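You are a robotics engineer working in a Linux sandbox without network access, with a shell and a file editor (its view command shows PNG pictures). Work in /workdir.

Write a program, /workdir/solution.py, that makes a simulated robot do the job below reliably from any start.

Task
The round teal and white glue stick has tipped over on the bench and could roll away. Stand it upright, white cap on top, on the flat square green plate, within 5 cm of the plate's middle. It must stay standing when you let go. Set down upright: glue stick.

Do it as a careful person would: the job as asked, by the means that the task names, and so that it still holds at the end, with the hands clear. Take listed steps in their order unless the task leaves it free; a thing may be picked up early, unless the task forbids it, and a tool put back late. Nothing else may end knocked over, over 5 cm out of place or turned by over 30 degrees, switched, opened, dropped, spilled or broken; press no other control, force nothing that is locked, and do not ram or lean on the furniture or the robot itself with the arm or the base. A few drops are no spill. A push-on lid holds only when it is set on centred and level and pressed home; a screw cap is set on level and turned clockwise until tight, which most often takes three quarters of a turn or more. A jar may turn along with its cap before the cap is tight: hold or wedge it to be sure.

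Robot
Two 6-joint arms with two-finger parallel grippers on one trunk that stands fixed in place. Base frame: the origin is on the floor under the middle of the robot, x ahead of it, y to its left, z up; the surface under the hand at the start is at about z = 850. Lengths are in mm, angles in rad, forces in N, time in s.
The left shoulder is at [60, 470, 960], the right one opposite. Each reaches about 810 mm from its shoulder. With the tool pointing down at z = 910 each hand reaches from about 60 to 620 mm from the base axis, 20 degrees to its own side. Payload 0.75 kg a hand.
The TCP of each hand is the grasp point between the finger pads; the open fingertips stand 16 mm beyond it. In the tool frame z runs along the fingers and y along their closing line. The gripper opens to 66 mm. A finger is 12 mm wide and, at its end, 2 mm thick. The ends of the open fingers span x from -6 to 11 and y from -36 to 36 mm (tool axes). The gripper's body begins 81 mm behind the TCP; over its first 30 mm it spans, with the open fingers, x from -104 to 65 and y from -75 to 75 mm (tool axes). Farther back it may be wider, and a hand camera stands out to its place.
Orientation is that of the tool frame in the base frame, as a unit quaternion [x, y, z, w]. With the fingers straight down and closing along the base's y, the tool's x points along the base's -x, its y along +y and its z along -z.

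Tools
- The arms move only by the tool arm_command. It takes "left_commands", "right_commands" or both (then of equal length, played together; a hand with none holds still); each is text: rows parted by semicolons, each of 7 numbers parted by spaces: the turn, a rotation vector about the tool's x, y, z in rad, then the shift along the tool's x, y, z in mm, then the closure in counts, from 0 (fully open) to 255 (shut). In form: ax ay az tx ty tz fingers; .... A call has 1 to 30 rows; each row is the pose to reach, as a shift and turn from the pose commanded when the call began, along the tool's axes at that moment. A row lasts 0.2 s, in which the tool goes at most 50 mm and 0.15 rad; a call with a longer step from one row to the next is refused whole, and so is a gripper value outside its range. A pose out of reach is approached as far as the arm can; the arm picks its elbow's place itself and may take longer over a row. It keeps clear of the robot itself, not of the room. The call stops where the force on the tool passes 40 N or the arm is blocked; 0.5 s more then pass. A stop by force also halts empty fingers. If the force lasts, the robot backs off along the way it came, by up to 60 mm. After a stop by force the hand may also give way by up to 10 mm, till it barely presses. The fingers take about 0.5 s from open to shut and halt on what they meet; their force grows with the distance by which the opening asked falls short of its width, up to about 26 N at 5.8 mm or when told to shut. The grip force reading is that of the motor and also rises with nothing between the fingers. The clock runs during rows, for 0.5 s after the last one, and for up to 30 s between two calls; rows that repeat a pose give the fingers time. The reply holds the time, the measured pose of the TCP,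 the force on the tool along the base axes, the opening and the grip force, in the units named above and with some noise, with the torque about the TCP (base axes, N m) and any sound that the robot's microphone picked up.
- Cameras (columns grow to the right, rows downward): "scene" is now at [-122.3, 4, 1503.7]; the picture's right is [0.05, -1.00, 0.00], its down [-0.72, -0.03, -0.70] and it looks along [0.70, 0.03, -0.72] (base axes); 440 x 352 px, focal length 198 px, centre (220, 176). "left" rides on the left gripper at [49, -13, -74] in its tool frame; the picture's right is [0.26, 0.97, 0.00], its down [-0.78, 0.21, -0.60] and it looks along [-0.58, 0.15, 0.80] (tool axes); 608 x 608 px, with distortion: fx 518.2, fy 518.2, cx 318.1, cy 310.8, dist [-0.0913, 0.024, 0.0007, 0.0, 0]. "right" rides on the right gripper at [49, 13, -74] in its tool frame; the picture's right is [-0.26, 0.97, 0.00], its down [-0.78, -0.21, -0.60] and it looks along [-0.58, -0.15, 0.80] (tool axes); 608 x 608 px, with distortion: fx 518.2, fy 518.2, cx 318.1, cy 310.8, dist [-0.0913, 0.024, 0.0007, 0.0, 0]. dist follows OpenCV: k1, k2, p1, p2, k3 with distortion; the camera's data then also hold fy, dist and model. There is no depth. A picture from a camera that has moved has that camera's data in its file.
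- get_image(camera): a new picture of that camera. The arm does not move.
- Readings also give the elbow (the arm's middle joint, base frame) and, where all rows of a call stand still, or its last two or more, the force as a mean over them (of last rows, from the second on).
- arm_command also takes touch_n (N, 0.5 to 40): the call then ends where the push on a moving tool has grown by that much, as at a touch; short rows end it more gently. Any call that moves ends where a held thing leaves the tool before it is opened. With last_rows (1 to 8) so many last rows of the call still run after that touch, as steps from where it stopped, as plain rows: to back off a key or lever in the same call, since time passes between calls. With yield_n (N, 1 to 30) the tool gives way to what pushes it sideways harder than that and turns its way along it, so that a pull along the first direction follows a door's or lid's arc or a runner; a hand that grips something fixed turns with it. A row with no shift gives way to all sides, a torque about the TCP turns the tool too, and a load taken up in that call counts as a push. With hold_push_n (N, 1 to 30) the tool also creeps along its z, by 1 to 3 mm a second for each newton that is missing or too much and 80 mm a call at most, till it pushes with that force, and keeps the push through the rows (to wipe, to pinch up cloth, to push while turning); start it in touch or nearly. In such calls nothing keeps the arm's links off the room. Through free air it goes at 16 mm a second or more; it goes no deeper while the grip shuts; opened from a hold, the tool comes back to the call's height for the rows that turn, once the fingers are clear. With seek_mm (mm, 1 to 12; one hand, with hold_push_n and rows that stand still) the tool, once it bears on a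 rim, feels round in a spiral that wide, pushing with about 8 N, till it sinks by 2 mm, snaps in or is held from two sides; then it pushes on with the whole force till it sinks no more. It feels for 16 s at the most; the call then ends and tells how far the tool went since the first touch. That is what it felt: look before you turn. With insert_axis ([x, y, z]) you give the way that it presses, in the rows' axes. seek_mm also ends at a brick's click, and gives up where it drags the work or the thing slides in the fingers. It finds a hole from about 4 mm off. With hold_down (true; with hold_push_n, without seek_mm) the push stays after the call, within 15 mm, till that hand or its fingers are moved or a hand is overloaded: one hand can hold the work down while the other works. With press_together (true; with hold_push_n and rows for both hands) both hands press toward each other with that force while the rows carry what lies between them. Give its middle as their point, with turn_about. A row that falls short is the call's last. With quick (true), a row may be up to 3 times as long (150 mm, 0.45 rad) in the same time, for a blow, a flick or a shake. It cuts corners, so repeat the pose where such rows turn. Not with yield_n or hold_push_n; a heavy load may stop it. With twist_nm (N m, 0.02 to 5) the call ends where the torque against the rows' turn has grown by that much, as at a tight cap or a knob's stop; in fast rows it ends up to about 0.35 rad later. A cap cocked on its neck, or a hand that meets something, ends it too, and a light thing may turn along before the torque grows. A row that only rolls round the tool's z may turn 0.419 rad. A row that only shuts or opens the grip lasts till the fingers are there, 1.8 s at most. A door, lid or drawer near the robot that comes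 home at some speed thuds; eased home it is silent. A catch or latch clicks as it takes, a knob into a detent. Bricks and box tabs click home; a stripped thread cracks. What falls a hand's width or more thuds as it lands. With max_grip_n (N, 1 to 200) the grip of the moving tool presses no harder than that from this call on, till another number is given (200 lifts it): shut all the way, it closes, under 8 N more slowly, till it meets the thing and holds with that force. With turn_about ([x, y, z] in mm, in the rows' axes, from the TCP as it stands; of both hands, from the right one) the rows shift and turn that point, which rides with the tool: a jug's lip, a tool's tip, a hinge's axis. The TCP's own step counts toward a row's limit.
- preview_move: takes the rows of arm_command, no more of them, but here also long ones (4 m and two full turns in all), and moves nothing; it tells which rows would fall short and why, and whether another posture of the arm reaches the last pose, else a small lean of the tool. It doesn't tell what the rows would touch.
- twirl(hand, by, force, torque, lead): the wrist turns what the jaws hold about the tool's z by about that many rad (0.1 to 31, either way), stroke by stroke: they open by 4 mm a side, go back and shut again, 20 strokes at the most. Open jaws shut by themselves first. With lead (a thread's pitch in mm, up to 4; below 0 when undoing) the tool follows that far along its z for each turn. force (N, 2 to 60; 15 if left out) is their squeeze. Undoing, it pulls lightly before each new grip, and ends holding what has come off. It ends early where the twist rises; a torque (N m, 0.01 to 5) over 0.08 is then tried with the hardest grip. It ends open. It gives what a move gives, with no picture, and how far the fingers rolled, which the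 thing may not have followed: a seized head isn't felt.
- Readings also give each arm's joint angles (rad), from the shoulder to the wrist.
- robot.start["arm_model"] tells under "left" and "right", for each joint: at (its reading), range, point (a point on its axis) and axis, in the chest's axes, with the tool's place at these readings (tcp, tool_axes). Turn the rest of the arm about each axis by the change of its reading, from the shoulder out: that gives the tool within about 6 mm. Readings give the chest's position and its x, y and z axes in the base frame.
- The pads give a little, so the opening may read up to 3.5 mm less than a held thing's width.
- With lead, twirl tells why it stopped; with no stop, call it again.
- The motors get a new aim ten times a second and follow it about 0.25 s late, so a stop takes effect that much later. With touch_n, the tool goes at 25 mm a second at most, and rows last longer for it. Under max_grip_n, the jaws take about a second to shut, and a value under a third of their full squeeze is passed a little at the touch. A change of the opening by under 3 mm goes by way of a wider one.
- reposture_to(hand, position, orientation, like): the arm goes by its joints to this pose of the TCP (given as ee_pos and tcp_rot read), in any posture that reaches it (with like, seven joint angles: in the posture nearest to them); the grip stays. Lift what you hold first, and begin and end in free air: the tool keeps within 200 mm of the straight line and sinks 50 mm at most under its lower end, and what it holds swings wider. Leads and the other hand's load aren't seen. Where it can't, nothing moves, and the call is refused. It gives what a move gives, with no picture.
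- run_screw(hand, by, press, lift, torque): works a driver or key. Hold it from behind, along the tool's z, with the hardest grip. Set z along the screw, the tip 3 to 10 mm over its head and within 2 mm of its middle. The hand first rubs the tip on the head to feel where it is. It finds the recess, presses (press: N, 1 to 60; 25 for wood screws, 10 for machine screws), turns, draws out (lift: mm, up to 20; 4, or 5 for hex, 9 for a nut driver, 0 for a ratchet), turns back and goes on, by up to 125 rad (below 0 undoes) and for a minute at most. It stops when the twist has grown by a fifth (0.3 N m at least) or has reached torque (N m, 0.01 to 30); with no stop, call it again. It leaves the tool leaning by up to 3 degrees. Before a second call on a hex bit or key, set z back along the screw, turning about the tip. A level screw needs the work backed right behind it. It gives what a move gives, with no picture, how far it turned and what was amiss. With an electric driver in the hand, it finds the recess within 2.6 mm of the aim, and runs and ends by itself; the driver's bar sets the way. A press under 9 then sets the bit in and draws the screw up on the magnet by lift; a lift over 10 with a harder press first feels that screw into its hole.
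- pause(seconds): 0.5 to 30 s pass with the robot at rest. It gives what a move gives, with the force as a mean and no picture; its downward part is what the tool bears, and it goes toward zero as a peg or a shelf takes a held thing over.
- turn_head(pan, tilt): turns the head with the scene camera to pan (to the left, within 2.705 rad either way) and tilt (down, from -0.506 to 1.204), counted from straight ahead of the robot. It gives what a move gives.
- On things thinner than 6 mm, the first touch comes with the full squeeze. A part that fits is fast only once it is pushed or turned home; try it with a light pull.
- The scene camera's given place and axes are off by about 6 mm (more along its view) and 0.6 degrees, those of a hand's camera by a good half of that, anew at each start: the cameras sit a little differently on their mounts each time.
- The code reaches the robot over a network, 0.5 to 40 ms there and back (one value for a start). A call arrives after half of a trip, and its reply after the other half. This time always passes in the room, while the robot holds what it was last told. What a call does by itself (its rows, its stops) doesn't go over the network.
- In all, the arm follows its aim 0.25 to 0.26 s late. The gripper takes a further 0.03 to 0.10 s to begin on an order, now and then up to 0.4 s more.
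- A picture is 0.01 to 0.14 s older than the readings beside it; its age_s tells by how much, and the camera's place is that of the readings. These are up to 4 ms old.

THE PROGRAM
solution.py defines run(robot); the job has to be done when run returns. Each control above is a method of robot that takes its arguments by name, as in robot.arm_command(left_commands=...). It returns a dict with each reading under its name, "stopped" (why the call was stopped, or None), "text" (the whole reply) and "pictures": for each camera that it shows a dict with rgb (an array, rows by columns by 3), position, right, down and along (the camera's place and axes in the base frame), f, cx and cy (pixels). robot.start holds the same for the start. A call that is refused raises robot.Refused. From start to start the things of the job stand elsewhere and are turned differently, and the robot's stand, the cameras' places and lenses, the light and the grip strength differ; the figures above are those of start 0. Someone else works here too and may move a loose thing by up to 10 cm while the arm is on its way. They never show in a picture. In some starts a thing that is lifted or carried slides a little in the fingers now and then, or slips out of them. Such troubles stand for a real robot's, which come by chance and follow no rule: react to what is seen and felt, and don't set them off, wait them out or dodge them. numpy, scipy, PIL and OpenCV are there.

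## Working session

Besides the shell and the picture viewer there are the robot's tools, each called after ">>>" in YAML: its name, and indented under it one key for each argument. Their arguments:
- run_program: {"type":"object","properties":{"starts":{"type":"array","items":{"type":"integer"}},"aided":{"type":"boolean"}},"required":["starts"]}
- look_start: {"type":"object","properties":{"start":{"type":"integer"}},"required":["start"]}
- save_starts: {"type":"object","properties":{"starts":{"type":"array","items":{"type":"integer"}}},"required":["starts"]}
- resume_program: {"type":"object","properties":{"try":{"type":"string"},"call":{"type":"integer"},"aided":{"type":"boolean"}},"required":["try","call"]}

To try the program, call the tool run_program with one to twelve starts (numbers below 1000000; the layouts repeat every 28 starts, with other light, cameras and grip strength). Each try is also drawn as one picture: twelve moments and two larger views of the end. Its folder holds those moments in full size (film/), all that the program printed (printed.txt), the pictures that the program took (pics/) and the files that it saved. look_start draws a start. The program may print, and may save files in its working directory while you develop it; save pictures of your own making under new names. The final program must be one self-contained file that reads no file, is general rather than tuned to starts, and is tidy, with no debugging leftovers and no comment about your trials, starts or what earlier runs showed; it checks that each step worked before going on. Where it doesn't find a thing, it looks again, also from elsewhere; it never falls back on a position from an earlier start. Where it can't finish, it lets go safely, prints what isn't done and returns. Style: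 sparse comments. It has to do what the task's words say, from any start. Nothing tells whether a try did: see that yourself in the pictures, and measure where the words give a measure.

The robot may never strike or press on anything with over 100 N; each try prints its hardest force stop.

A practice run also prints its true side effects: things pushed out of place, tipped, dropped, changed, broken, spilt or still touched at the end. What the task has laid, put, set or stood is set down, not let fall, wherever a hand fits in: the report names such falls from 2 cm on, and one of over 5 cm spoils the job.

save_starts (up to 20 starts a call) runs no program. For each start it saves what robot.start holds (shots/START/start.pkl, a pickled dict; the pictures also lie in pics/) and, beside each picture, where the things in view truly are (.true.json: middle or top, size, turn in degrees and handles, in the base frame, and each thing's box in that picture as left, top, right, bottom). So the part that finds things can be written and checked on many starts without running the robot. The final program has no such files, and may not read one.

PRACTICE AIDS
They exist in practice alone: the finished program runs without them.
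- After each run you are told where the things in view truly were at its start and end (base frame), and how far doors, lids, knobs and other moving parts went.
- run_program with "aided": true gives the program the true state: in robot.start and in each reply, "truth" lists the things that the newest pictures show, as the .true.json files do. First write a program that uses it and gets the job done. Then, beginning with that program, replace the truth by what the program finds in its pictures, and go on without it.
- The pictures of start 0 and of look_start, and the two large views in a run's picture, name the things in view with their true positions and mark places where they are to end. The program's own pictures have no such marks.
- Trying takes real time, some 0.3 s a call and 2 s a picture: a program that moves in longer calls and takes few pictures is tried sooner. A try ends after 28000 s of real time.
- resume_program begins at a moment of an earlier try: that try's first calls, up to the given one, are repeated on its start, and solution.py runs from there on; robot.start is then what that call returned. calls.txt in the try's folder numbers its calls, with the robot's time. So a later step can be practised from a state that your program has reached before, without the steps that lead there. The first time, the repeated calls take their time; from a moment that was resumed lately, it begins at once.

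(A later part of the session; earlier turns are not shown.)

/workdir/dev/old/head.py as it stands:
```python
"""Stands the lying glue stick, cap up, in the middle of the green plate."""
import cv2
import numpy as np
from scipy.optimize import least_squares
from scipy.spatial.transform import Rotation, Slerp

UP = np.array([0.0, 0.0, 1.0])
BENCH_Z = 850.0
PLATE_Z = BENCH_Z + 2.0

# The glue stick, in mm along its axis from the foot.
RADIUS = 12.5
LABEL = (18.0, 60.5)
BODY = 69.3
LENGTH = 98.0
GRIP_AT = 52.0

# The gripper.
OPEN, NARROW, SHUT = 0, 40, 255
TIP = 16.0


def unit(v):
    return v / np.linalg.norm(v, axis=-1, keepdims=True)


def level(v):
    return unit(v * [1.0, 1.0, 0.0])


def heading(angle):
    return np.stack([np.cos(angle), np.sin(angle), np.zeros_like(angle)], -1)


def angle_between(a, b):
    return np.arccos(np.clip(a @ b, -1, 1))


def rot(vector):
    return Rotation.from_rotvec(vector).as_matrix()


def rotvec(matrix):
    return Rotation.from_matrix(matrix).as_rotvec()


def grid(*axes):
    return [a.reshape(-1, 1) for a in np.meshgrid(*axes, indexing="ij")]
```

```bash
cd /workdir; sh dev/build.sh 2>&1 || (cd dev && sh build.sh); cat dev/build.sh; wc -l dev/*.py solution.py; cat dev/head.py dev/arm.py
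```

```text
cd /workdir/dev; cat head.py vis.py arm.py job.py dbg.py > ../solution.py
    18 dev/T.py
   147 dev/arm.py
    24 dev/col.py
    24 dev/dbg.py
    13 dev/exp1.py
    23 dev/exp2.py
    13 dev/exp3.py
    17 dev/exp4.py
    64 dev/head.py
   313 dev/job.py
    80 dev/lib0.py
     2 dev/model.py
     9 dev/mont.py
    19 dev/t1.py
    22 dev/t2.py
    14 dev/t3.py
    31 dev/t4.py
    19 dev/t5.py
    15 dev/t6.py
    18 dev/t7.py
    27 dev/t8.py
    38 dev/try1.py
    50 dev/try2.py
   304 dev/vis.py
    79 dev/vis0.py
   852 solution.py
  2235 total
"""Stands the lying glue stick, cap up, in the middle of the green plate."""
from contextlib import suppress

import cv2
import numpy as np
from scipy.optimize import least_squares
from scipy.spatial.transform import Rotation, Slerp

UP = np.array([0.0, 0.0, 1.0])
BENCH_Z = 850.0
PLATE_Z = BENCH_Z + 2.0
PLATE_SIDE = 310.0
CLUTTER_Z = BENCH_Z + 135.0
SEARCH_RANGE = 850.0

# The glue stick, in mm along its axis from the foot.
RADIUS = 12.5
LABEL = (18.0, 60.5)
CAP_AT = 69.3
LENGTH = 98.0
GRIP_AT = 52.0

# The gripper.
OPEN, NARROW, SHUT = 0, 55, 255
TIP = 16.0
BODY_CORNERS = np.array([[x, y, -81.0] for x in (-104, 65) for y in (-75, 75)])


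class Setback(Exception):
    """A step did not work."""


class OutOfReach(Setback):
    pass


def unit(v):
    return v / np.linalg.norm(v, axis=-1, keepdims=True)


def level(v):
    return unit(v * [1.0, 1.0, 0.0])


def heading(angle):
    return np.stack([np.cos(angle), np.sin(angle), np.zeros_like(angle)], -1)


def apart(a, b):
    """The level distance between two points."""
    return np.linalg.norm((a - b)[:2])


def rot(vector):
    return Rotation.from_rotvec(vector).as_matrix()


def rotvec(matrix):
    return Rotation.from_matrix(matrix).as_rotvec()


def grid(*axes):
    return [a.reshape(-1, 1) for a in np.meshgrid(*axes, indexing="ij")]


class Arm:
    """One arm: its kinematics, its last readings and the pose that it was last told (aim)."""

    JOINTS = [0, 1, 3, 4, 5, 6]

    def __init__(self, robot, hand):
        self.robot, self.hand = robot, hand
        model = robot.start["arm_model"][hand]
        points = np.array(model["point"])
        upper = points[3] - points[1]
        self.limits = np.array(model["range"])[self.JOINTS]
        self.shoulder = points[1] + robot.start["chest position"]
        self.sign = np.sign(model["axis"][0][2])
        self.crook = np.arctan2(upper @ np.cross(model["axis"][1], UP), upper[2]) - model["at"][1]
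        self.links = np.linalg.norm([upper, points[5] - points[3], model["tcp"] - points[5]], axis=1)
        self.closure = OPEN
        self.read(robot.start)
        self.aim_p, self.aim_R = self.p, self.R

    def read(self, reply):
        self.p = np.array(reply[self.hand + "_ee_pos"], float)
        self.R = Rotation.from_quat(reply[self.hand + "_tcp_rot"]).as_matrix()
        self.width = reply[self.hand + "_gripper_width"]
        self.push = reply[self.hand + "_contact_force"][2]

    def look(self):
        return View(self.robot.get_image(camera=self.hand)["pictures"][self.hand])

    @property
    def holding(self):
        return self.closure == SHUT and abs(self.width - 2 * RADIUS) < 7

    def chain(self, q):
        """The tool's pose at these joint angles."""
        waist = rot(self.sign * q[0] * UP)
        forearm = waist @ rot([0, q[1] + q[2], 0])
        R = forearm @ Rotation.from_euler("ZYZ", [self.sign * q[3], q[4], self.sign * q[5]]).as_matrix()
        elbow = self.shoulder + self.links[0] * (waist @ rot([0, q[1] + self.crook, 0]))[:, 2]
        wrist = elbow + self.links[1] * forearm[:, 2]
        return wrist + self.links[2] * R[:, 2], R

    def joints(self, p, R):
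        """Joint angles for a pose, elbow up and wrist bent as at the start; out of reach the arm is straight."""
        upper, fore, hand = self.links
        w = p - hand * R[:, 2] - self.shoulder
        bend = np.arccos(np.clip((w @ w - upper ** 2 - fore ** 2) / (2 * upper * fore), -1, 1))
        lean = np.arctan2(np.hypot(w[0], w[1]), w[2]) - np.arctan2(fore * np.sin(bend), upper + fore * np.cos(bend))
        bearing = np.arctan2(w[1], w[0])
        W = (rot(bearing * UP) @ rot([0, lean + bend, 0])).T @ R
        return np.array([self.sign * bearing, lean - self.crook, bend + self.crook,
                         self.sign * np.arctan2(W[1, 2], W[0, 2]), np.arccos(np.clip(W[2, 2], -1, 1)),
                         self.sign * np.arctan2(W[2, 1], -W[2, 0])])

    def slack(self, p, R):
        """How far a pose is from the joints' limits, a straight elbow and a straight wrist, in rad."""
        q = self.joints(p, R)
        return min(np.min(q - self.limits[:, 0]), np.min(self.limits[:, 1] - q), q[2] - self.crook - 0.25, q[4] - 0.1)

    def strain(self, *poses):
        """The cost of these poses; infinite if one is out of reach or puts the gripper's body on the bench."""
        slack = min(self.slack(p, R) for p, R in poses)
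        if slack < 0.05 or min(p[2] - underhang(R) for p, R in poses) < PLATE_Z + 12:
            return np.inf
        return 6 * max(0, 0.25 - slack)

    def play(self, poses, closures=None):
        """Sends the poses as rows."""
        rows = list(zip(poses, closures or [self.closure] * len(poses)))
        for first in range(0, len(rows), 30):
            part = rows[first:first + 30]
            steps = [(*rotvec(self.aim_R.T @ R), *(self.aim_R.T @ (p - self.aim_p)), closure) for (p, R), closure in part]
            text = "; ".join(("%.4f " * 6 + "%d") % step for step in steps)
            reply = self.robot.arm_command(**{self.hand + "_commands": text})
            self.read(reply)
            (self.aim_p, self.aim_R), self.closure = part[-1]
            dbg_move(self, reply)
            if reply["stopped"]:
                self.aim_p, self.aim_R = self.p, self.R
                raise Setback(f"the {self.hand} arm was stopped ({reply['stopped']})")

    def straight(self, p, R, step=15.0):
        self.play(spaced(line((self.aim_p, self.aim_R), (p, R)), step))

    def shift(self, way, step=15.0):
        self.straight(self.aim_p + way, self.aim_R, step)

    def settle_on(self, p, R):
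        """Goes straight to a pose, making up for how far the soft arm now rests from its aim."""
        self.straight(p + self.aim_p - self.p, self.aim_R @ self.R.T @ R, 8.0)

    def touch_down(self, lowest):
        """Sinks in small steps till the tool stalls on something, then eases off.

        The joints' friction swamps a light touch in the force reading, so the stall is what counts.
        """
        step, states = 2.5, [(self.p[2], self.push)]
        while self.p[2] > lowest:
            self.shift(-step * UP)
            states.append((self.p[2], self.push))
            for back in range(2, min(len(states), 6)):
                height, push = states[-1 - back]
                lost = back * step - (height - self.p[2])
                if lost > 0.65 * back * step and (self.push - push > 6 or lost > 9):
                    dbg('TOUCH', back, round(lost, 1), ' '.join('%.1f/%.1f' % (z - self.p[2], f) for z, f in states))
                    self.shift(lost * UP)
                    return
        raise Setback("no surface was felt")

    def grip(self, *closures):
        self.play([(self.aim_p, self.aim_R)] * len(closures), closures)

    def travel(self, p, R, floor=CLUTTER_Z):
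        """Rises till the hand is over the height floor, crosses there by the joints and comes down on the pose."""
        def raised(p, R):
            return np.array([p[0], p[1], max(p[2], floor + max(underhang(R), 25))]), R

        start = self.aim_p, self.aim_R
        first, last = self.joints(*raised(*start)), self.joints(*raised(p, R))
        crossing = [raised(*self.chain(q)) for q in np.linspace(first, last, 40)[1:-1]]
        self.play(spaced(line(start, raised(*start)) + crossing + line(raised(p, R), (p, R)), 35.0))

    def park(self):
        home = self.shoulder + [270, 0, 140]
        if np.linalg.norm(self.aim_p - home) > 30:
            self.travel(home, np.diag([-1.0, 1.0, -1.0]), CLUTTER_Z + 40)


def underhang(R):
    """How far the gripper's body reaches below the TCP."""
    return -np.min(BODY_CORNERS @ R[2])


def line(start, goal):
    turn = rotvec(start[1].T @ goal[1])
    return [(start[0] + t * (goal[0] - start[0]), start[1] @ rot(t * turn)) for t in np.linspace(0, 1, 8)]


def spaced(poses, step, turn=0.135):
    """Rows along a way of poses, each at most step mm and turn rad long."""
    places, turns = np.array([p for p, _ in poses]), Rotation.from_matrix([R for _, R in poses])
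    sizes = np.maximum(np.linalg.norm(np.diff(places, axis=0), axis=1) / step, (turns[:-1].inv() * turns[1:]).magnitude() / turn)
    marks = np.r_[0, np.cumsum(sizes + 1e-6)]
    rows = np.linspace(0, marks[-1], int(np.ceil(marks[-1])) + 1)[1:]
    points = np.column_stack([np.interp(rows, marks, column) for column in places.T])
    return list(zip(points, Slerp(marks, turns)(rows).as_matrix()))
```

```bash
cd /workdir; cat dev/job.py dev/dbg.py
```

```text
def frame_of(axis, ahead):
    ahead = unit(ahead - (ahead @ axis) * axis)
    return np.column_stack([axis, ahead, np.cross(axis, ahead)])


def hold_for(lean, side, lying):
    """The stick in the tool's frame, its cap toward this side of the tool's x and the hand leaning toward the cap."""
    sin, cos = np.sin(np.radians(lean)), np.cos(np.radians(lean))
    axis = np.array([side * cos, 0, -sin])
    depth = TIP + (max(11 * side * sin, -6 * side * sin) - RADIUS) / cos if lying else 0.0
    return Stick(depth * UP - GRIP_AT * axis, axis)


def hold_measures(hold):
    """Where the stick's axis passes the fingers: mm from its foot, mm to the side and mm beyond the TCP."""
    along = -hold.foot[0] / hold.axis[0]
    return along, *hold.at(along)[1:]


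def tool_pose(hold, stick, ahead, above=0.0):
    """The tool's pose that brings the held stick to a pose or above it, the fingers reaching across it toward ahead."""
    R = frame_of(stick.axis, ahead) @ frame_of(hold.axis, UP).T
    return stick.at(GRIP_AT) - R @ hold.at(GRIP_AT) + above * UP, R


def cheapest(options):
    """What follows the cost in the option of least cost."""
    best = min(options, key=lambda option: option[0], default=[np.inf])
    if best[0] == np.inf:
        raise OutOfReach("the place is out of reach")
    return best[1:]


def reaches(arm, hold, stick):
    """Costs and directions of the fingers with which the arm can have the stick at rest in this pose."""
    out = level(stick.foot - arm.shoulder)
    if stick.standing:
        ways = [(abs(swing + 0.15 * arm.sign), rot(swing * UP) @ out) for swing in np.radians(np.arange(-70, 71, 10))]
    else:
        ways = [(80 * abs(roll), rot(roll * stick.axis) @ -UP) for roll in (0.0, -0.25, 0.25)]
    for cost, ahead in ways:
        cost += arm.strain(tool_pose(hold, stick, ahead), tool_pose(hold, stick, ahead, 90))
        if cost < np.inf:
            yield cost, ahead


def viewpoints(arm, spot, way, height):
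    """Costs and poses from which the hand's camera looks down on a spot, best with the hand leaning toward way."""
    sight = hold_for(25, -1, True).axis
    out = level(spot - arm.shoulder)
    for slant in (0.0, 0.3, 0.6, 0.9):
        ray = np.sin(slant) * out - np.cos(slant) * UP
        for turn in np.radians(np.arange(-180, 180, 20)):
            R = frame_of(ray, rot(turn * UP) @ way) @ frame_of(np.cross([0, 1, 0], sight), sight).T
            p = spot - ray * height / np.cos(slant)
            yield 3 * slant + 0.3 * abs(turn) + arm.strain((p, R)), arm, p, R


class Job:
    ATTEMPTS = 8
    NEAR_ENOUGH = 40.0
    HEAD_POSES = [(0.0, 0.85), (0.4, 0.95), (-0.4, 0.95)]
    SWEEP = [np.array([x, y, BENCH_Z]) for y in (0, 220, -220, 440, -440) for x in (350, 550)]
    # Cost, lean and side. The last four can't stand the stick up, but can lay it down another way round.
    GRIPS = [(0, 25, -1), (1, 33, -1), (2, 19, -1), (0, 0, -1), (0, 0, 1), (0, -25, 1), (1, -33, 1)]

    def __init__(self, robot):
        self.robot = robot
        self.troubles = (Setback, robot.Refused)
        self.arms = [Arm(robot, hand) for hand in ("left", "right")]
        self.plate = None
        self.head_error = np.zeros(3)
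        self.hold = None
        self.origin = None
        self.left_standing = False

    def use(self, arm):
        if arm is not self.arm:
            self.arm.park()
        self.arm = arm

    def scene(self):
        return View(self.robot.get_image(camera="scene")["pictures"]["scene"])

    def look_down_on(self, spot, way=np.array([1.0, 0.0, 0.0]), height=175.0):
        arm, p, R = cheapest(option for arm in self.arms for option in viewpoints(arm, spot, way, height))
        self.use(arm)
        arm.travel(p, R)
        return arm.look()

    def survey(self):
        """Finds the plate, with the arms out of the way, and returns guesses at the stick."""
        for arm in self.arms:
            arm.park()
        self.plate, guesses = None, []
        for pan, tilt in self.HEAD_POSES:
            self.robot.turn_head(pan=pan, tilt=tilt)
            view = self.scene()
            self.plate = find_plate(view) if self.plate is None else self.plate
            guesses = guesses or spot_sticks(view)
            if self.plate is not None and guesses:
                break
        for spot in self.SWEEP[:6]:
            if self.plate is not None:
                return guesses
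            self.plate = find_plate(self.look_down_on(spot, height=330.0))
        raise Setback("the green plate is not in sight")

    def locate(self, guesses):
        """Checks the best guesses with a hand's camera, then searches the bench with it."""
        spots = []
        for guess in guesses:
            if len(spots) < 3 and all(apart(guess.middle, spot) > 80 for spot, *_ in spots):
                spots.append((guess.foot,) if guess.standing else (guess.middle, guess.axis))
        for spot in spots + [(spot,) for spot in self.SWEEP]:
            try:
                stick = find_stick(self.look_down_on(*spot))
            except OutOfReach:
                continue
            dbg_seen('top', self.arm, stick)
            if stick is not None:
                return stick
        raise Setback("the glue stick is not in sight")

    def places(self, arm, hold):
        """Costs, poses and finger directions for the held stick on the plate: upright, or else lying ready for that."""
        middle = self.plate + self.head_error
        out = level(middle - arm.shoulder)
        for short in (0, 8, 16, 24, 60, 90, 120):
            stick = Stick(middle - short * out, UP)
            for cost, ahead in reaches(arm, hold, stick):
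                yield cost + short / 20 + 3 * (short > 24), stick, ahead
        upright_grip = hold_for(*self.GRIPS[0][1:], True)
        for short in (0, 50, 100):
            for axis in heading(np.radians(np.arange(0, 360, 30))):
                stick = Stick(middle - short * out + RADIUS * UP - axis * LENGTH / 2, axis)
                for cost, ahead in reaches(arm, hold, stick):
                    for again, _ in (way for other in self.arms for way in reaches(other, upright_grip, stick)):
                        yield 15 + cost + 2 * again + short / 100, stick, ahead

    def grasps(self, stick):
        """Costs, arms, holds and finger directions that take the stick so that it can go on the plate."""
        rest = Stick(stick.foot * [1, 1, 0] + PLATE_Z * UP, UP) if stick.standing else stick
        for arm in self.arms:
            for cost, lean, side in self.GRIPS:
                hold = hold_for(lean, side, not stick.standing)
                ways = list(reaches(arm, hold, rest))
                if ways:
                    onward = min((place[0] for place in self.places(arm, hold)), default=np.inf)
                    yield from ((cost + strain + onward, arm, hold, ahead) for strain, ahead in ways)

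    def see_by_hand(self, expected, doubt):
        stick = find_stick_by_hand(self.arm.look(), self.arm.R, expected, doubt)
        dbg_seen('by%d' % doubt, self.arm, stick)
        if stick is None:
            raise Setback("the glue stick is not before the fingers")
        return stick

    def reach_down(self, hold, stick, ahead):
        """Brings the open fingers round the lying stick, their tips on the bench."""
        arm = self.arm
        for _ in range(4):
            p, R = tool_pose(hold, stick, ahead, 65)
            if np.linalg.norm(p - arm.p) < 18 and np.linalg.norm(rotvec(R @ arm.R.T)) < 0.12:
                break
            arm.travel(p, R, CLUTTER_Z if apart(p, arm.p) > 60 else BENCH_Z + 40)
            stick = find_stick(arm.look())
            dbg_seen('hover', arm, stick)
            if stick is None or stick.standing:
                raise Setback("the glue stick is not under the hand")
        else:
            raise Setback("the hand did not come to rest over the glue stick")
        arm.closure = NARROW
        arm.settle_on(*tool_pose(hold, stick, ahead, 32))
        stick = self.see_by_hand(stick, 12)
        arm.settle_on(*tool_pose(hold, stick, ahead, 16))
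        arm.touch_down(BENCH_Z - 5)
        arm.shift(UP)
        return stick

    def reach_across(self, hold, stick, ahead):
        """Brings the open fingers round the standing stick from the side."""
        arm = self.arm
        stick = Stick(stick.foot * [1, 1, 0] + PLATE_Z * UP, UP)
        p, R = tool_pose(hold, stick, ahead)
        arm.travel(p - 100 * R[:, 2], R)
        for gap, doubt in ((65, 45), (35, 15), (0, 15)):
            stick = self.see_by_hand(stick, doubt)
            p, R = tool_pose(hold, stick, ahead)
            arm.settle_on(p - gap * R[:, 2], R)
        return stick

    def pick(self, stick):
        arm, hold, ahead = cheapest(self.grasps(stick))
        dbg('GRASP', arm.hand, hold.axis, ahead)
        self.use(arm)
        stick = (self.reach_across if stick.standing else self.reach_down)(hold, stick, ahead)
        stick = self.see_by_hand(stick, 12)
        along, aside, beyond = hold_measures(stick.held_by(arm.p, arm.R))
        if abs(along - GRIP_AT) > 14 or abs(aside) > 16 or beyond > 24:
            raise Setback("the glue stick is not between the fingers")
        self.hold, self.origin = stick.held_by(arm.p, arm.R), (stick, ahead)
        self.left_standing = False
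        arm.grip(100, 125, 150, 175, SHUT)
        arm.shift(50 * UP)
        self.check_hold()
        if not stick.standing and hold_measures(self.hold)[2] > beyond + 8:
            raise Setback("the glue stick slid toward the fingertips")
        return stick

    def check_hold(self):
        arm = self.arm
        if not arm.holding:
            raise Setback("the glue stick is not in the fingers")
        stick = find_stick_by_hand(arm.look(), arm.R, self.hold.carried(arm.p, arm.R))
        dbg_seen('held', arm, stick)
        if stick is not None:
            self.hold = stick.held_by(arm.p, arm.R)

    def carry(self):
        """Takes the stick over its place on the plate, which may be moved meanwhile, and returns that place."""
        for _ in range(3):
            place = cheapest(self.places(self.arm, self.hold))
            dbg('PLACE', place[0].foot, place[0].axis, place[1], 'plate', self.plate, self.head_error)
            self.arm.travel(*tool_pose(self.hold, *place, 60))
            self.check_hold()
            plate = find_plate(self.scene())
            moved = plate is not None and apart(plate, self.plate) > 12
            if moved:
                self.plate = plate
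            elif self.arm.strain(tool_pose(self.hold, *place)) < np.inf:
                return place
        raise Setback("no place on the plate suits the hold")

    def set_down(self, place, ahead):
        arm = self.arm
        arm.settle_on(*tool_pose(self.hold, place, ahead, 42))
        self.check_hold()
        arm.settle_on(*tool_pose(self.hold, place, ahead, 24))
        height = tool_pose(self.hold, place, ahead)[0][2]
        arm.touch_down(height - 30)
        dbg('foot', self.hold.carried(arm.p, arm.R).foot, 'target', place.foot)
        if not arm.holding or arm.p[2] > height + 23:
            raise Setback("the glue stick did not get down to the surface")

    def release(self):
        self.arm.grip(170, 160, 150, 140, 120, 90, 50, OPEN)
        self.arm.shift(-65 * self.arm.R[:, 2], 10.0)

    def let_go(self):
        """After a setback: puts a held stick back where it was, or else down where it is, and draws the hand clear."""
        arm = self.arm
        if arm.holding:
            try:
                low = apart(self.origin[0].middle, arm.p) < 40
                arm.travel(*tool_pose(self.hold, *self.origin, 55), BENCH_Z if low else CLUTTER_Z + 20)
                self.set_down(*self.origin)
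            except self.troubles:
                with suppress(*self.troubles):
                    arm.touch_down(BENCH_Z - 5)
        with suppress(*self.troubles):
            arm.grip(*(closure for closure in (165, 150, 135, 100, 50) if closure < arm.closure), OPEN)
            arm.shift(-50 * arm.R[:, 2], 10.0)

    def attempt(self):
        """Looks at the bench and moves the stick once. True if there was nothing left to do."""
        guesses = self.survey()
        dbg('survey', self.plate, [(g.middle, g.axis, round(g.score, 2)) for g in guesses[:2]])
        on_plate = [guess for guess in guesses if apart(guess.foot, self.plate) < PLATE_SIDE / 2]
        upright = best_of([guess for guess in on_plate if guess.standing], on_plate[0].score - 0.06 if on_plate else 0)
        centred = upright is not None and apart(upright.foot, self.plate) < self.NEAR_ENOUGH
        if upright: dbg('upright', upright.foot - self.plate, upright.score)
        if centred and self.left_standing:
            return True
        stick = self.locate(guesses)
        if centred and stick.standing:
            self.left_standing = True
            return False
        self.head_error = np.zeros(3)
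        stick = self.pick(stick)
        for guess in guesses:
            if guess.standing == stick.standing and apart(guess.middle, stick.middle) < 45:
                trust = 1.0 if apart(guess.middle, self.plate) < PLATE_SIDE / 2 else 0.5
                self.head_error = trust * (stick.middle - guess.middle) * [1, 1, 0]
                break
        place, ahead = self.carry()
        self.set_down(place, ahead)
        stick = self.hold.carried(self.arm.p, self.arm.R)
        self.release()
        self.left_standing = place.standing and self.see_by_hand(stick, 15).standing
        return False

    def run(self):
        for _ in range(self.ATTEMPTS):
            try:
                if self.attempt():
                    print("Done: the glue stick stands in the middle of the green plate.")
                    return
            except self.troubles as trouble:
                print("Setback:", trouble)
                dbg('SETBACK', trouble)
                self.let_go()
        for arm in self.arms:
            with suppress(*self.troubles):
                arm.park()
        print("Not done: the glue stick was not seen standing in the middle of the green plate.")


def run(robot):
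    Job(robot).run()

np.set_printoptions(precision=1, suppress=True, linewidth=200)
_LAST = {}
_LOG = open('log.txt', 'w')
def dbg(*a):
    print(*a, file=_LOG, flush=True)
def dbg_move(arm, r):
    dbg('   t', r['time'], arm.hand[0], arm.p, 'err', arm.p - arm.aim_p, np.degrees(rotvec(arm.R @ arm.aim_R.T)), 'F', np.array(r[arm.hand + '_contact_force']), 'w', arm.width,
        'q', np.array2string(np.array(r[arm.hand + '_joint angles'])[arm.JOINTS], precision=2), (r['stopped'] or '')[:75], [l for l in r['text'].split('\n') if 'sound' in l])
def dbg_seen(tag, arm, st):
    T = {o['name']: o for o in _LAST.get('truth') or []}
    tr = [T[n]['centre'] for n in ('glue stick', 'glue stick cap') if n in T] + [T[n]['tilt'] for n in ('glue stick',) if n in T]
    if st is None:
        return dbg('SEEN', tag, None, tr)
    h = st.held_by(arm.p, arm.R); s = -h.foot[0] / h.axis[0]; q = h.at(s)
    dbg('SEEN', tag, st.at(46.5), np.array2string(st.axis, precision=2), 'y %.1f z %.1f s %.1f lean %.1f sc %.2f' % (q[1], q[2], s, np.degrees(np.arctan2(-h.axis[2], -h.axis[0])), st.score), 'true', tr)
class _Spy:
    def __init__(s, r): s._r = r
    def __getattr__(s, n): return getattr(s._r, n)
    def get_image(s, **k):
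        r = s._r.get_image(**k); _LAST.update(r); return r
_run = run
def run(robot):
    _run(_Spy(robot))
```

```bash
cd /workdir; cat dev/vis.py
```

```text
class View:
    """One picture with its camera model and colour maps."""

    def __init__(self, picture):
        self.rgb = np.asarray(picture["rgb"], np.float32)
        self.pos = np.array(picture["position"], float)
        self.axes = np.array([picture[k] for k in ("right", "down", "along")], float)
        self.f = np.array([picture["f"], picture.get("fy", picture["f"])], float)
        self.c = np.array([picture["cx"], picture["cy"]], float)
        self.dist = np.array(picture.get("dist", np.zeros(5)), float)
        self.smooth = cv2.GaussianBlur(self.rgb, (0, 0), 0.5 + self.f[0] / 2000)
        r, g, b = self.smooth.transpose(2, 0, 1)
        self.tealness = (np.minimum(g, b) - r - 0.5 * abs(g - b)) / (g + b + 20)
        self.greenness = (g - np.maximum(r, b)) / (g + 10)

    def project(self, points):
        d = (points - self.pos) @ self.axes.T
        x, y = (d[..., k] / np.maximum(d[..., 2], 1) for k in (0, 1))
        k1, k2, p1, p2, k3 = self.dist
        r2 = np.minimum(x * x + y * y, 2)
        gain = 1 + r2 * (k1 + r2 * (k2 + r2 * k3))
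        u = x * gain + 2 * p1 * x * y + p2 * (r2 + 2 * x * x)
        v = y * gain + 2 * p2 * x * y + p1 * (r2 + 2 * y * y)
        return np.stack([u, v], -1) * self.f + self.c

    def on_plane(self, pixels, z):
        """Where the pixels' rays meet the height z."""
        matrix = np.array([[self.f[0], 0, self.c[0]], [0, self.f[1], self.c[1]], [0, 0, 1]])
        flat = cv2.undistortPoints(np.array(pixels, float).reshape(-1, 1, 2), matrix, self.dist)[:, 0]
        rays = np.column_stack([flat, np.ones(len(flat))]) @ self.axes
        return np.squeeze(self.pos + rays * ((z - self.pos[2]) / np.minimum(rays[:, 2:], -1e-3)))

    def scale(self, point):
        """Pixels per mm at a point."""
        return self.f[0] / max((point - self.pos) @ self.axes[2], 20)

    def shows(self, pixels, margin=2):
        size = np.array(self.rgb.shape[1::-1])
        return np.all((pixels > margin) & (pixels < size - 1 - margin), -1)

    @staticmethod
    def sample(image, pixels):
        count = pixels.size // 2
        table = np.resize(pixels.astype(np.float32), (-(-count // 1000), 1000, 2))
        values = cv2.remap(image, table, None, cv2.INTER_LINEAR, borderMode=cv2.BORDER_REPLICATE)
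        return values.reshape(-1, *image.shape[2:])[:count].reshape(pixels.shape[:-1] + image.shape[2:])


class Stick:
    """A pose of the glue stick: the middle of its foot and the way to its cap."""

    def __init__(self, foot, axis, score=0.0):
        self.foot, self.axis, self.score = foot, axis, score

    def at(self, distance):
        return self.foot + distance * self.axis

    def carried(self, p, R):
        """From the frame of a tool at p, R to the base frame."""
        return Stick(p + R @ self.foot, R @ self.axis)

    def held_by(self, p, R):
        """From the base frame to the frame of a tool at p, R."""
        return Stick(R.T @ (self.foot - p), R.T @ self.axis)

    @property
    def middle(self):
        return self.at(LENGTH / 2)

    @property
    def standing(self):
        return self.axis[2] > 0.8


class StickFinder:
    """Scores poses of the stick by colour, then fits the best to the edges of a close picture."""

    TEAL, EITHER, WHITE, OUTSIDE = range(4)

    def __init__(self, view, blob):
        self.view = view
        strength = np.percentile(view.tealness[blob], 80)
        self.teal = np.clip((view.tealness / strength - 0.15) / 0.4, 0, 1).astype(np.float32)
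        low, high = view.smooth.min(2), view.smooth.max(2)
        bright = np.clip((low / np.median(view.smooth[..., 1][blob]) - 0.65) / 0.3, 0, 1)
        self.white = (bright * np.clip((0.38 - (high - low) / (high + 10)) / 0.15, 0, 1)).astype(np.float32)

    def frame(self, foot, axis):
        """Radial ways toward and across the camera, and the camera's distance from and along the axis."""
        d = self.view.pos - foot
        along = np.sum(d * axis, -1, keepdims=True)
        d = d - along * axis
        toward = unit(d)
        return toward, np.cross(axis, toward), np.linalg.norm(d, axis=-1, keepdims=True), along

    def colour_scores(self, feet, axes):
        view = self.view
        gap = max(2.0, 1.3 / view.scale(feet.mean(0)))
        zones = [((2, 6, 10, 14), self.TEAL, 1.0), ((63, 66.5), self.TEAL, 1.0),
                 ((21, 30, 40, 50, 58), self.EITHER, 0.6), ((73, 80, 88, 96), self.WHITE, 1.0)]
        rows = [(s, RADIUS * np.cos(a), RADIUS * np.sin(a), kind, weight)
                for places, kind, weight in zones for s in places for a in (-1.0, -0.35, 0.35, 1.0)]
        rows += [(s, 0, side * (RADIUS + gap), self.OUTSIDE, 0.8)
                 for s in np.linspace(4, LENGTH - 4, 10) for side in (-1, 1)]
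        s, near, across, kind, weight = np.array(rows).T
        toward, side, _, along = self.frame(feet, axes)
        points = (feet[:, None] + s[:, None] * axes[:, None]
                  + near[:, None] * toward[:, None] + across[:, None] * side[:, None])
        ends = [feet - gap * axes + np.sign(along) * RADIUS * toward,
                feet + (LENGTH + gap) * axes + np.sign(LENGTH - along) * RADIUS * toward]
        pixels = view.project(np.concatenate([points, np.stack(ends, 1)], 1))
        kind, weight = np.r_[kind, self.OUTSIDE, self.OUTSIDE], np.r_[weight, 4, 3]
        teal, white = view.sample(self.teal, pixels), view.sample(self.white, pixels)
        match = np.select([kind == self.TEAL, kind == self.EITHER, kind == self.WHITE],
                          [teal, np.minimum(teal + white, 1), white * (1 - teal)], (1 - teal) * (1 - 0.4 * white))
        return np.where(view.shows(pixels), match, 0.7) @ weight / weight.sum()

    def search(self, feet, axes, keep=1):
        """The best few of these poses that differ from each other."""
        scores = self.colour_scores(feet, axes)
        found = []
        for _ in range(keep):
            k = np.argmax(scores)
            found.append(Stick(feet[k], axes[k], scores[k]))
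            scores[(axes @ axes[k] > 0.98) & (np.linalg.norm(feet - feet[k], axis=1) < 15)] = 0
        return found

    def outline_table(self, stick):
        """Rows of distance, radius, angle, share of the rim's angle, way out along the axis, inner and outer colour."""
        along = self.frame(stick.foot, stick.axis)[3][0]
        rows = []
        for side in (-1, 1):
            for s in np.arange(3, CAP_AT - 1, 2.5):
                inner = self.EITHER if LABEL[0] - 2 < s < LABEL[1] + 2 else self.TEAL
                rows.append((s, RADIUS, 0, side, 0, inner, self.OUTSIDE))
            for s in np.arange(CAP_AT + 2, LENGTH - 2, 2.5):
                rows.append((s, RADIUS, 0, side, 0, self.WHITE, self.OUTSIDE))
        for share in np.linspace(-0.65, 0.65, 13):
            rows.append((0.3, RADIUS - 0.3, np.pi * (along < 0), share, -1, self.TEAL, self.OUTSIDE))
            rows.append((LENGTH - 0.3, RADIUS - 0.3, np.pi * (along > LENGTH), share, 1, self.WHITE, self.OUTSIDE))
            rows.append((CAP_AT, RADIUS, 0, share, 1, self.TEAL, self.WHITE))
            rows.append((LABEL[0], RADIUS, 0, share, 1, self.TEAL, self.WHITE))
            rows.append((LABEL[1], RADIUS, 0, share, -1, self.TEAL, self.WHITE))
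        return np.array(rows)

    def outline(self, stick, table, slide=0.0, turn=0.0):
        toward, side, distance, _ = self.frame(stick.foot, stick.axis)
        radius = table[:, 1:2]
        angle = table[:, 2:3] + table[:, 3:4] * np.arccos(np.minimum(radius / distance, 1)) + turn
        radial = np.cos(angle) * toward + np.sin(angle) * side
        return self.view.project(stick.at(table[:, :1] + slide) + radius * radial)

    def edges(self, stick, table, reach):
        """For each outline point the likeliest edge on its normal: place, normal and strength."""
        view, way, inner, outer = self.view, table[:, 4:5], table[:, 5:6], table[:, 6:7]
        pixels = self.outline(stick, table)
        lengthwise = self.outline(stick, table, slide=1.0) - pixels
        tangent = np.where(way != 0, self.outline(stick, table, turn=0.05) - pixels, lengthwise)
        outward = np.where(way != 0, way * lengthwise, pixels - view.project(stick.at(table[:, :1])))
        normal = unit(tangent[:, ::-1] * [1, -1] + 1e-9)
        normal *= np.where(np.sum(normal * outward, 1, keepdims=True) < 0, -1, 1)
        offsets = np.arange(-reach, reach + 0.1, 0.5)

        def read(image, shift):
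            return view.sample(image, pixels[:, None] + normal[:, None] * (offsets[:, None] + shift))

        depth = max(2.5, 0.6 * view.scale(stick.middle))
        teal_in, white_in = np.maximum(read(self.teal, -depth), read(self.teal, -2 * depth)), read(self.white, -depth)
        match = np.select([inner == self.TEAL, inner == self.WHITE], [teal_in, white_in], np.maximum(teal_in, white_in))
        match *= (1 - read(self.teal, depth)) * np.where(outer == self.WHITE, read(self.white, depth), 1)
        step = np.linalg.norm(read(view.rgb, 1) - read(view.rgb, -1), axis=-1)
        peak = step >= np.maximum(np.roll(step, 1, 1), np.roll(step, -1, 1))
        strength = peak * match * step / (step + 25) * view.shows(pixels, 6)[:, None]
        best = np.argmax(strength * (1 - 0.4 * (offsets / reach) ** 2), 1)
        return pixels + normal * offsets[best, None], normal, strength[np.arange(len(best)), best]

    def fit(self, stick, prior):
        """Moves a pose onto the edges; its score becomes the share of the outline that was met."""
        for reach in (4.0, 3.0, 2.0, 1.2, 1.0):
            start, scale = stick, self.view.scale(stick.middle)
            table = self.outline_table(start)
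            hits, normal, strength = self.edges(start, table, max(2, round(reach * scale)))
            toward, side, _, _ = self.frame(start.foot, start.axis)

            def moved(x):
                axis = unit(start.axis + (x[3] * toward + x[4] * side) / 50)
                return Stick(start.middle + x[:3] - axis * LENGTH / 2, axis)

            def misses(pose):
                return np.sum((self.outline(pose, table) - hits) * normal, 1) / max(0.6, 0.15 * reach * scale)

            def residuals(x):
                miss = misses(moved(x))
                robust = np.sign(miss) * np.sqrt(strength * np.log1p(miss ** 2))
                return np.concatenate([robust, 0.02 * x, prior(moved(x))])

            stick = moved(least_squares(residuals, np.zeros(5), max_nfev=12).x)
        always_there = ~np.isin(table[:, 0], LABEL) | (table[:, 4] == 0)
        counted = always_there & self.view.shows(self.outline(stick, table), 6)
        met = (abs(misses(stick)) < 2.2) & (strength > 0.15)
        stick.score = (met & counted).sum() / max(counted.sum(), 0.6 * always_there.sum())
        return stick


def teal_blobs(view, least=None):
    """Masks of the most telling teal patches."""
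    least = least or max(0.11, 0.55 * np.percentile(view.tealness, 99.99))
    count, labels, stats, _ = cv2.connectedComponentsWithStats((view.tealness > least).astype(np.uint8))
    weights = np.bincount(labels.ravel(), np.clip(view.tealness - min(least, 0.1), 0, 1).ravel() ** 2, count)
    smallest = (view.f[0] / 130) ** 2
    order = [k for k in np.argsort(-weights) if k and stats[k, cv2.CC_STAT_AREA] >= smallest]
    return [labels == k for k in order[:8]]


def resting_poses(view, blob, heights):
    """Lying and standing poses that could show this teal patch, on a bench that seems off by these heights."""
    centre = np.argwhere(blob).mean(0)[::-1]
    spots = np.array([view.on_plane(centre, BENCH_Z + RADIUS + h) for h in heights])
    if np.linalg.norm(spots[0, :2]) > SEARCH_RANGE or view.pos[2] < PLATE_Z + LENGTH:
        return
    yaw, s, across, k = grid(np.radians(np.arange(0, 360, 7.5)), np.arange(8, 67, 4.0), np.arange(-9, 10, 3.0),
                             np.arange(len(spots)))
    axes = heading(yaw[:, 0])
    yield spots[k[:, 0]] - s * axes + across * np.cross(UP, axes), axes
    spots = np.array([view.on_plane(centre, PLATE_Z + h) for h in np.arange(4, 70, 4.0)])
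    out = level(spots[0] - view.pos)
    k, across, lift = grid(np.arange(len(spots)), np.arange(-10, 11, 2.0), heights)
    feet = spots[k[:, 0]] + 0.8 * RADIUS * out + across * np.cross(UP, out)
    feet[:, 2] = PLATE_Z
    feet += (view.pos - feet) * lift / (view.pos[2] - PLATE_Z)
    yield feet, np.tile(UP, (len(feet), 1))


def spot_sticks(view):
    """Likely poses of the resting stick in a picture from afar, the best first."""
    found = []
    for least in (0.14, 0.07, 0.03):
        for blob in teal_blobs(view, least):
            for feet, axes in resting_poses(view, blob, [0]):
                found += StickFinder(view, blob).search(feet, axes)
    return sorted((stick for stick in found if stick.score > 0.58), key=lambda stick: -stick.score)


def find_stick(view):
    """The resting stick in a hand's picture from above, or None."""
    guesses = []
    for blob in teal_blobs(view)[:3]:
        finder = StickFinder(view, blob)
        for feet, axes in resting_poses(view, blob, [-12, -4, 4, 12]):
            guesses += [(guess, finder) for guess in finder.search(feet, axes, 3)]
    guesses.sort(key=lambda pair: -pair[0].score)
    fits = []
    for guess, finder in guesses[:5]:
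        if guess.score > max(0.6, guesses[0][0].score - 0.1):
            level_parts = [0, 1] if guess.standing else [2]
            stick = finder.fit(guess, lambda pose: pose.axis[level_parts] / 0.05)
            stick.score = (stick.score + finder.colour_scores(stick.foot[None], stick.axis[None])[0]) / 2
            fits.append(stick)
    return best_of(fits, 0.65)


def find_stick_by_hand(view, R, expected, doubt=0):
    """The stick near its expected pose by the fingers of a tool turned by R, or None.

    doubt is how far to the side it may be; 0 means that the fingers hold it.
    """
    blobs = teal_blobs(view)
    if not blobs:
        return None
    finder = StickFinder(view, blobs[0])
    across = unit(R[:, 1] - (R[:, 1] @ expected.axis) * expected.axis)
    ahead = np.cross(across, expected.axis)
    pitches = (-7, 0, 7) if doubt else np.arange(-48, 49, 6)
    pitch, slide, depth, shift = grid(np.radians(pitches), np.arange(-36, 37, 3.0),
                                      max(doubt, 15) * np.linspace(-1, 1, 7), np.arange(-doubt - 3, doubt + 4, 3.0))
    axes = np.cos(pitch) * expected.axis + np.sin(pitch) * ahead
    feet = expected.at(GRIP_AT) + depth * ahead + shift * across - (GRIP_AT + slide) * axes

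    def prior(pose):
        return [] if doubt else [pose.axis @ R[:, 1] / 0.03]

    return best_of([finder.fit(guess, prior) for guess in finder.search(feet, axes, 4)], 0.38)


def best_of(sticks, least):
    return max((stick for stick in sticks if stick.score > least), key=lambda stick: stick.score, default=None)


def find_plate(view):
    """The middle of the least square round the green, or None if too little of it shows."""
    green = ((view.greenness > 0.08) & (view.tealness < 0.08)).astype(np.uint8)
    _, labels, stats, _ = cv2.connectedComponentsWithStats(cv2.morphologyEx(green, cv2.MORPH_OPEN, np.ones((3, 3))))
    areas = stats[1:, cv2.CC_STAT_AREA]
    if not len(areas):
        return None
    pixels = np.argwhere(np.isin(labels, 1 + np.flatnonzero(areas > 0.12 * areas.max())))[:, ::-1]
    hull = cv2.convexHull(view.on_plane(pixels, PLATE_Z)[:, :2].astype(np.float32))[:, 0]
    frames = np.array([rot(angle * UP)[:2, :2] for angle in np.radians(np.arange(90))])
    low, high = (hull @ frames).min(1), (hull @ frames).max(1)
    k = np.argmin((high - low).max(1))
    if np.any(abs((high - low)[k] / PLATE_SIDE - 1) > 0.08):
        return None
    return np.array([*frames[k] @ (low[k] + high[k]) / 2, PLATE_Z])
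```

View /workdir/start0/pics/000_scene.png

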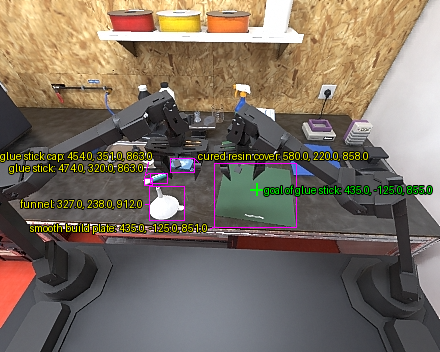

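```bash
cd /workdir; ls; ls runs 2>/dev/null | tail -30; cat dev/exp4.py; cat dev/exp2.py; cut -c1-200 dev/model.py; cat dev/T.py; cat dev/mont.py
```

```text
dev
k0.py
log.txt
pics
runs
shots
solution.py
start0
008_start20
008_start21
008_start22
008_start23
008_start24
008_start25
009_start25
009_start26
009_start27
010_start101
010_start102
010_start103
010_start104
010_start105
010_start106
010_start107
010_start108
010_start109
010_start110
010_start111
010_start112
011_start101
012_start101
013_start101
014_start101
015_start13
015_start14
015_start20
016_start101
017_start101

class _R(_Spy):
    @property
    def start(s):
        d = dict(MODEL); d.update(s._r.start); return d
    def arm_command(s, **k):
        if GRIP: k['max_grip_n'] = GRIP
        r = s._r.arm_command(**k); dbg('grip', r['left_grip_force']); return r
def run(robot):
    J = Job(_R(robot)); arm = J.arm; arm.closure = SHUT
    arm.aim_p = arm.p - [-3.7, 4.6, -25]; arm.aim_R = rot(-np.radians([1.8, 2.2, 0.1])) @ arm.R
    J.hold = hold_for(25, -1, True)
    try:
        for k in range(N):
            arm.shift(DZ * UP, STEP); J.check_hold()
    except Setback as e:
        dbg(e)

import pickle
class _R(_Spy):
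    @property
    def start(s):
        d = pickle.load(open('/workdir/shots/0/start.pkl', 'rb')) if False else dict(MODEL)
        d.update(s._r.start); return d
def run(robot):
    J = Job(_R(robot)); arm = J.arm; arm.closure = SHUT
    arm.aim_p = arm.p - [-3.7, 4.6, -25]; arm.aim_R = rot(-np.radians([1.8, 2.2, 0.1])) @ arm.R
    J.hold = hold_for(25, -1, True); J.plate = np.array([474.5, -123.1, 852])
    place = cheapest(J.places(arm, J.hold))
    play = arm.play
    def chunks(poses, closures=None):
        for k in range(0, len(poses), 3):
            play(poses[k:k + 3]); J.check_hold()
    arm.play = chunks
    try:
        arm.travel(*tool_pose(J.hold, *place, 60))
        for k in range(4):
            robot.pause(seconds=1.5); J.check_hold()
    except Setback as e:
        dbg(e)

MODEL = {'arm_model': {'left': {'at': [1.03882, 0.15376, 0.0, 1.16518, 0.00017, 1.83364, 1.03847], 'range': [[-3.05433, 3.05433], [-1.81514, 1.22173], [0.0, 0.0], [0.03491, 3.10669], [-3.05433, 3.0543
import json,pickle,glob,time,sys,os
exec(open('/workdir/dev/head.py').read());exec(open('/workdir/dev/vis.py').read())
np.set_printoptions(precision=2,suppress=True,linewidth=170)
def load(f):
    p=json.load(open(f.replace('.png','.json')));p['rgb']=cv2.imread(f)[...,::-1];return p
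def toolpose(v,hand='left'):
    k=1 if hand=='left' else -1
    C=np.array([[0.2556*k,0.9668,0],[-0.7765,0.2053*k,-0.5957],[-0.5759,0.1523*k,0.8032]])
    U,_,V=np.linalg.svd(C);R=v.axes.T@(U@V);return v.pos-R@[49,-13*k,-74],R
def draw(v,st):
    im=v.rgb[...,::-1].astype(np.uint8).copy()
    if st is not None:
        F=StickFinder(v,teal_blobs(v)[0]);t=F.outline_table(st)
        for a in F.outline(st,t): cv2.circle(im,(int(a[0]*16),int(a[1]*16)),20,(0,0,255),-1,cv2.LINE_AA,4)
    return im
def intool(st,p,R):
    f,u=R.T@(st.foot-p),R.T@st.axis;s=-f[0]/u[0];q=f+s*u
    return 'y %.1f z %.1f s %.1f tilt %.1f yaw %.1f sc %.2f'%(q[1],q[2],s,np.degrees(np.arctan2(-u[2],-u[0])),np.degrees(u[1]),st.score)
import sys,cv2,numpy as np
out,cols,size=sys.argv[1],int(sys.argv[2]),int(sys.argv[3])
ims=[]
for f in sys.argv[4:]:
    im=cv2.imread(f);k=size/max(im.shape[:2]);im=cv2.resize(im,None,fx=k,fy=k,interpolation=cv2.INTER_AREA if k<1 else cv2.INTER_CUBIC)
    c=np.zeros((size,size,3),np.uint8);c[:im.shape[0],:im.shape[1]]=im[:size,:size]
    cv2.putText(c,'/'.join(f.split('/')[1:]).replace('pics/','').replace('.png','').replace('start','s'),(3,14),0,0.45,(0,255,255),1);ims.append(c)
while len(ims)%cols: ims.append(ims[0]*0)
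cv2.imwrite(out,np.vstack([np.hstack(ims[k:k+cols]) for k in range(0,len(ims),cols)]))
```

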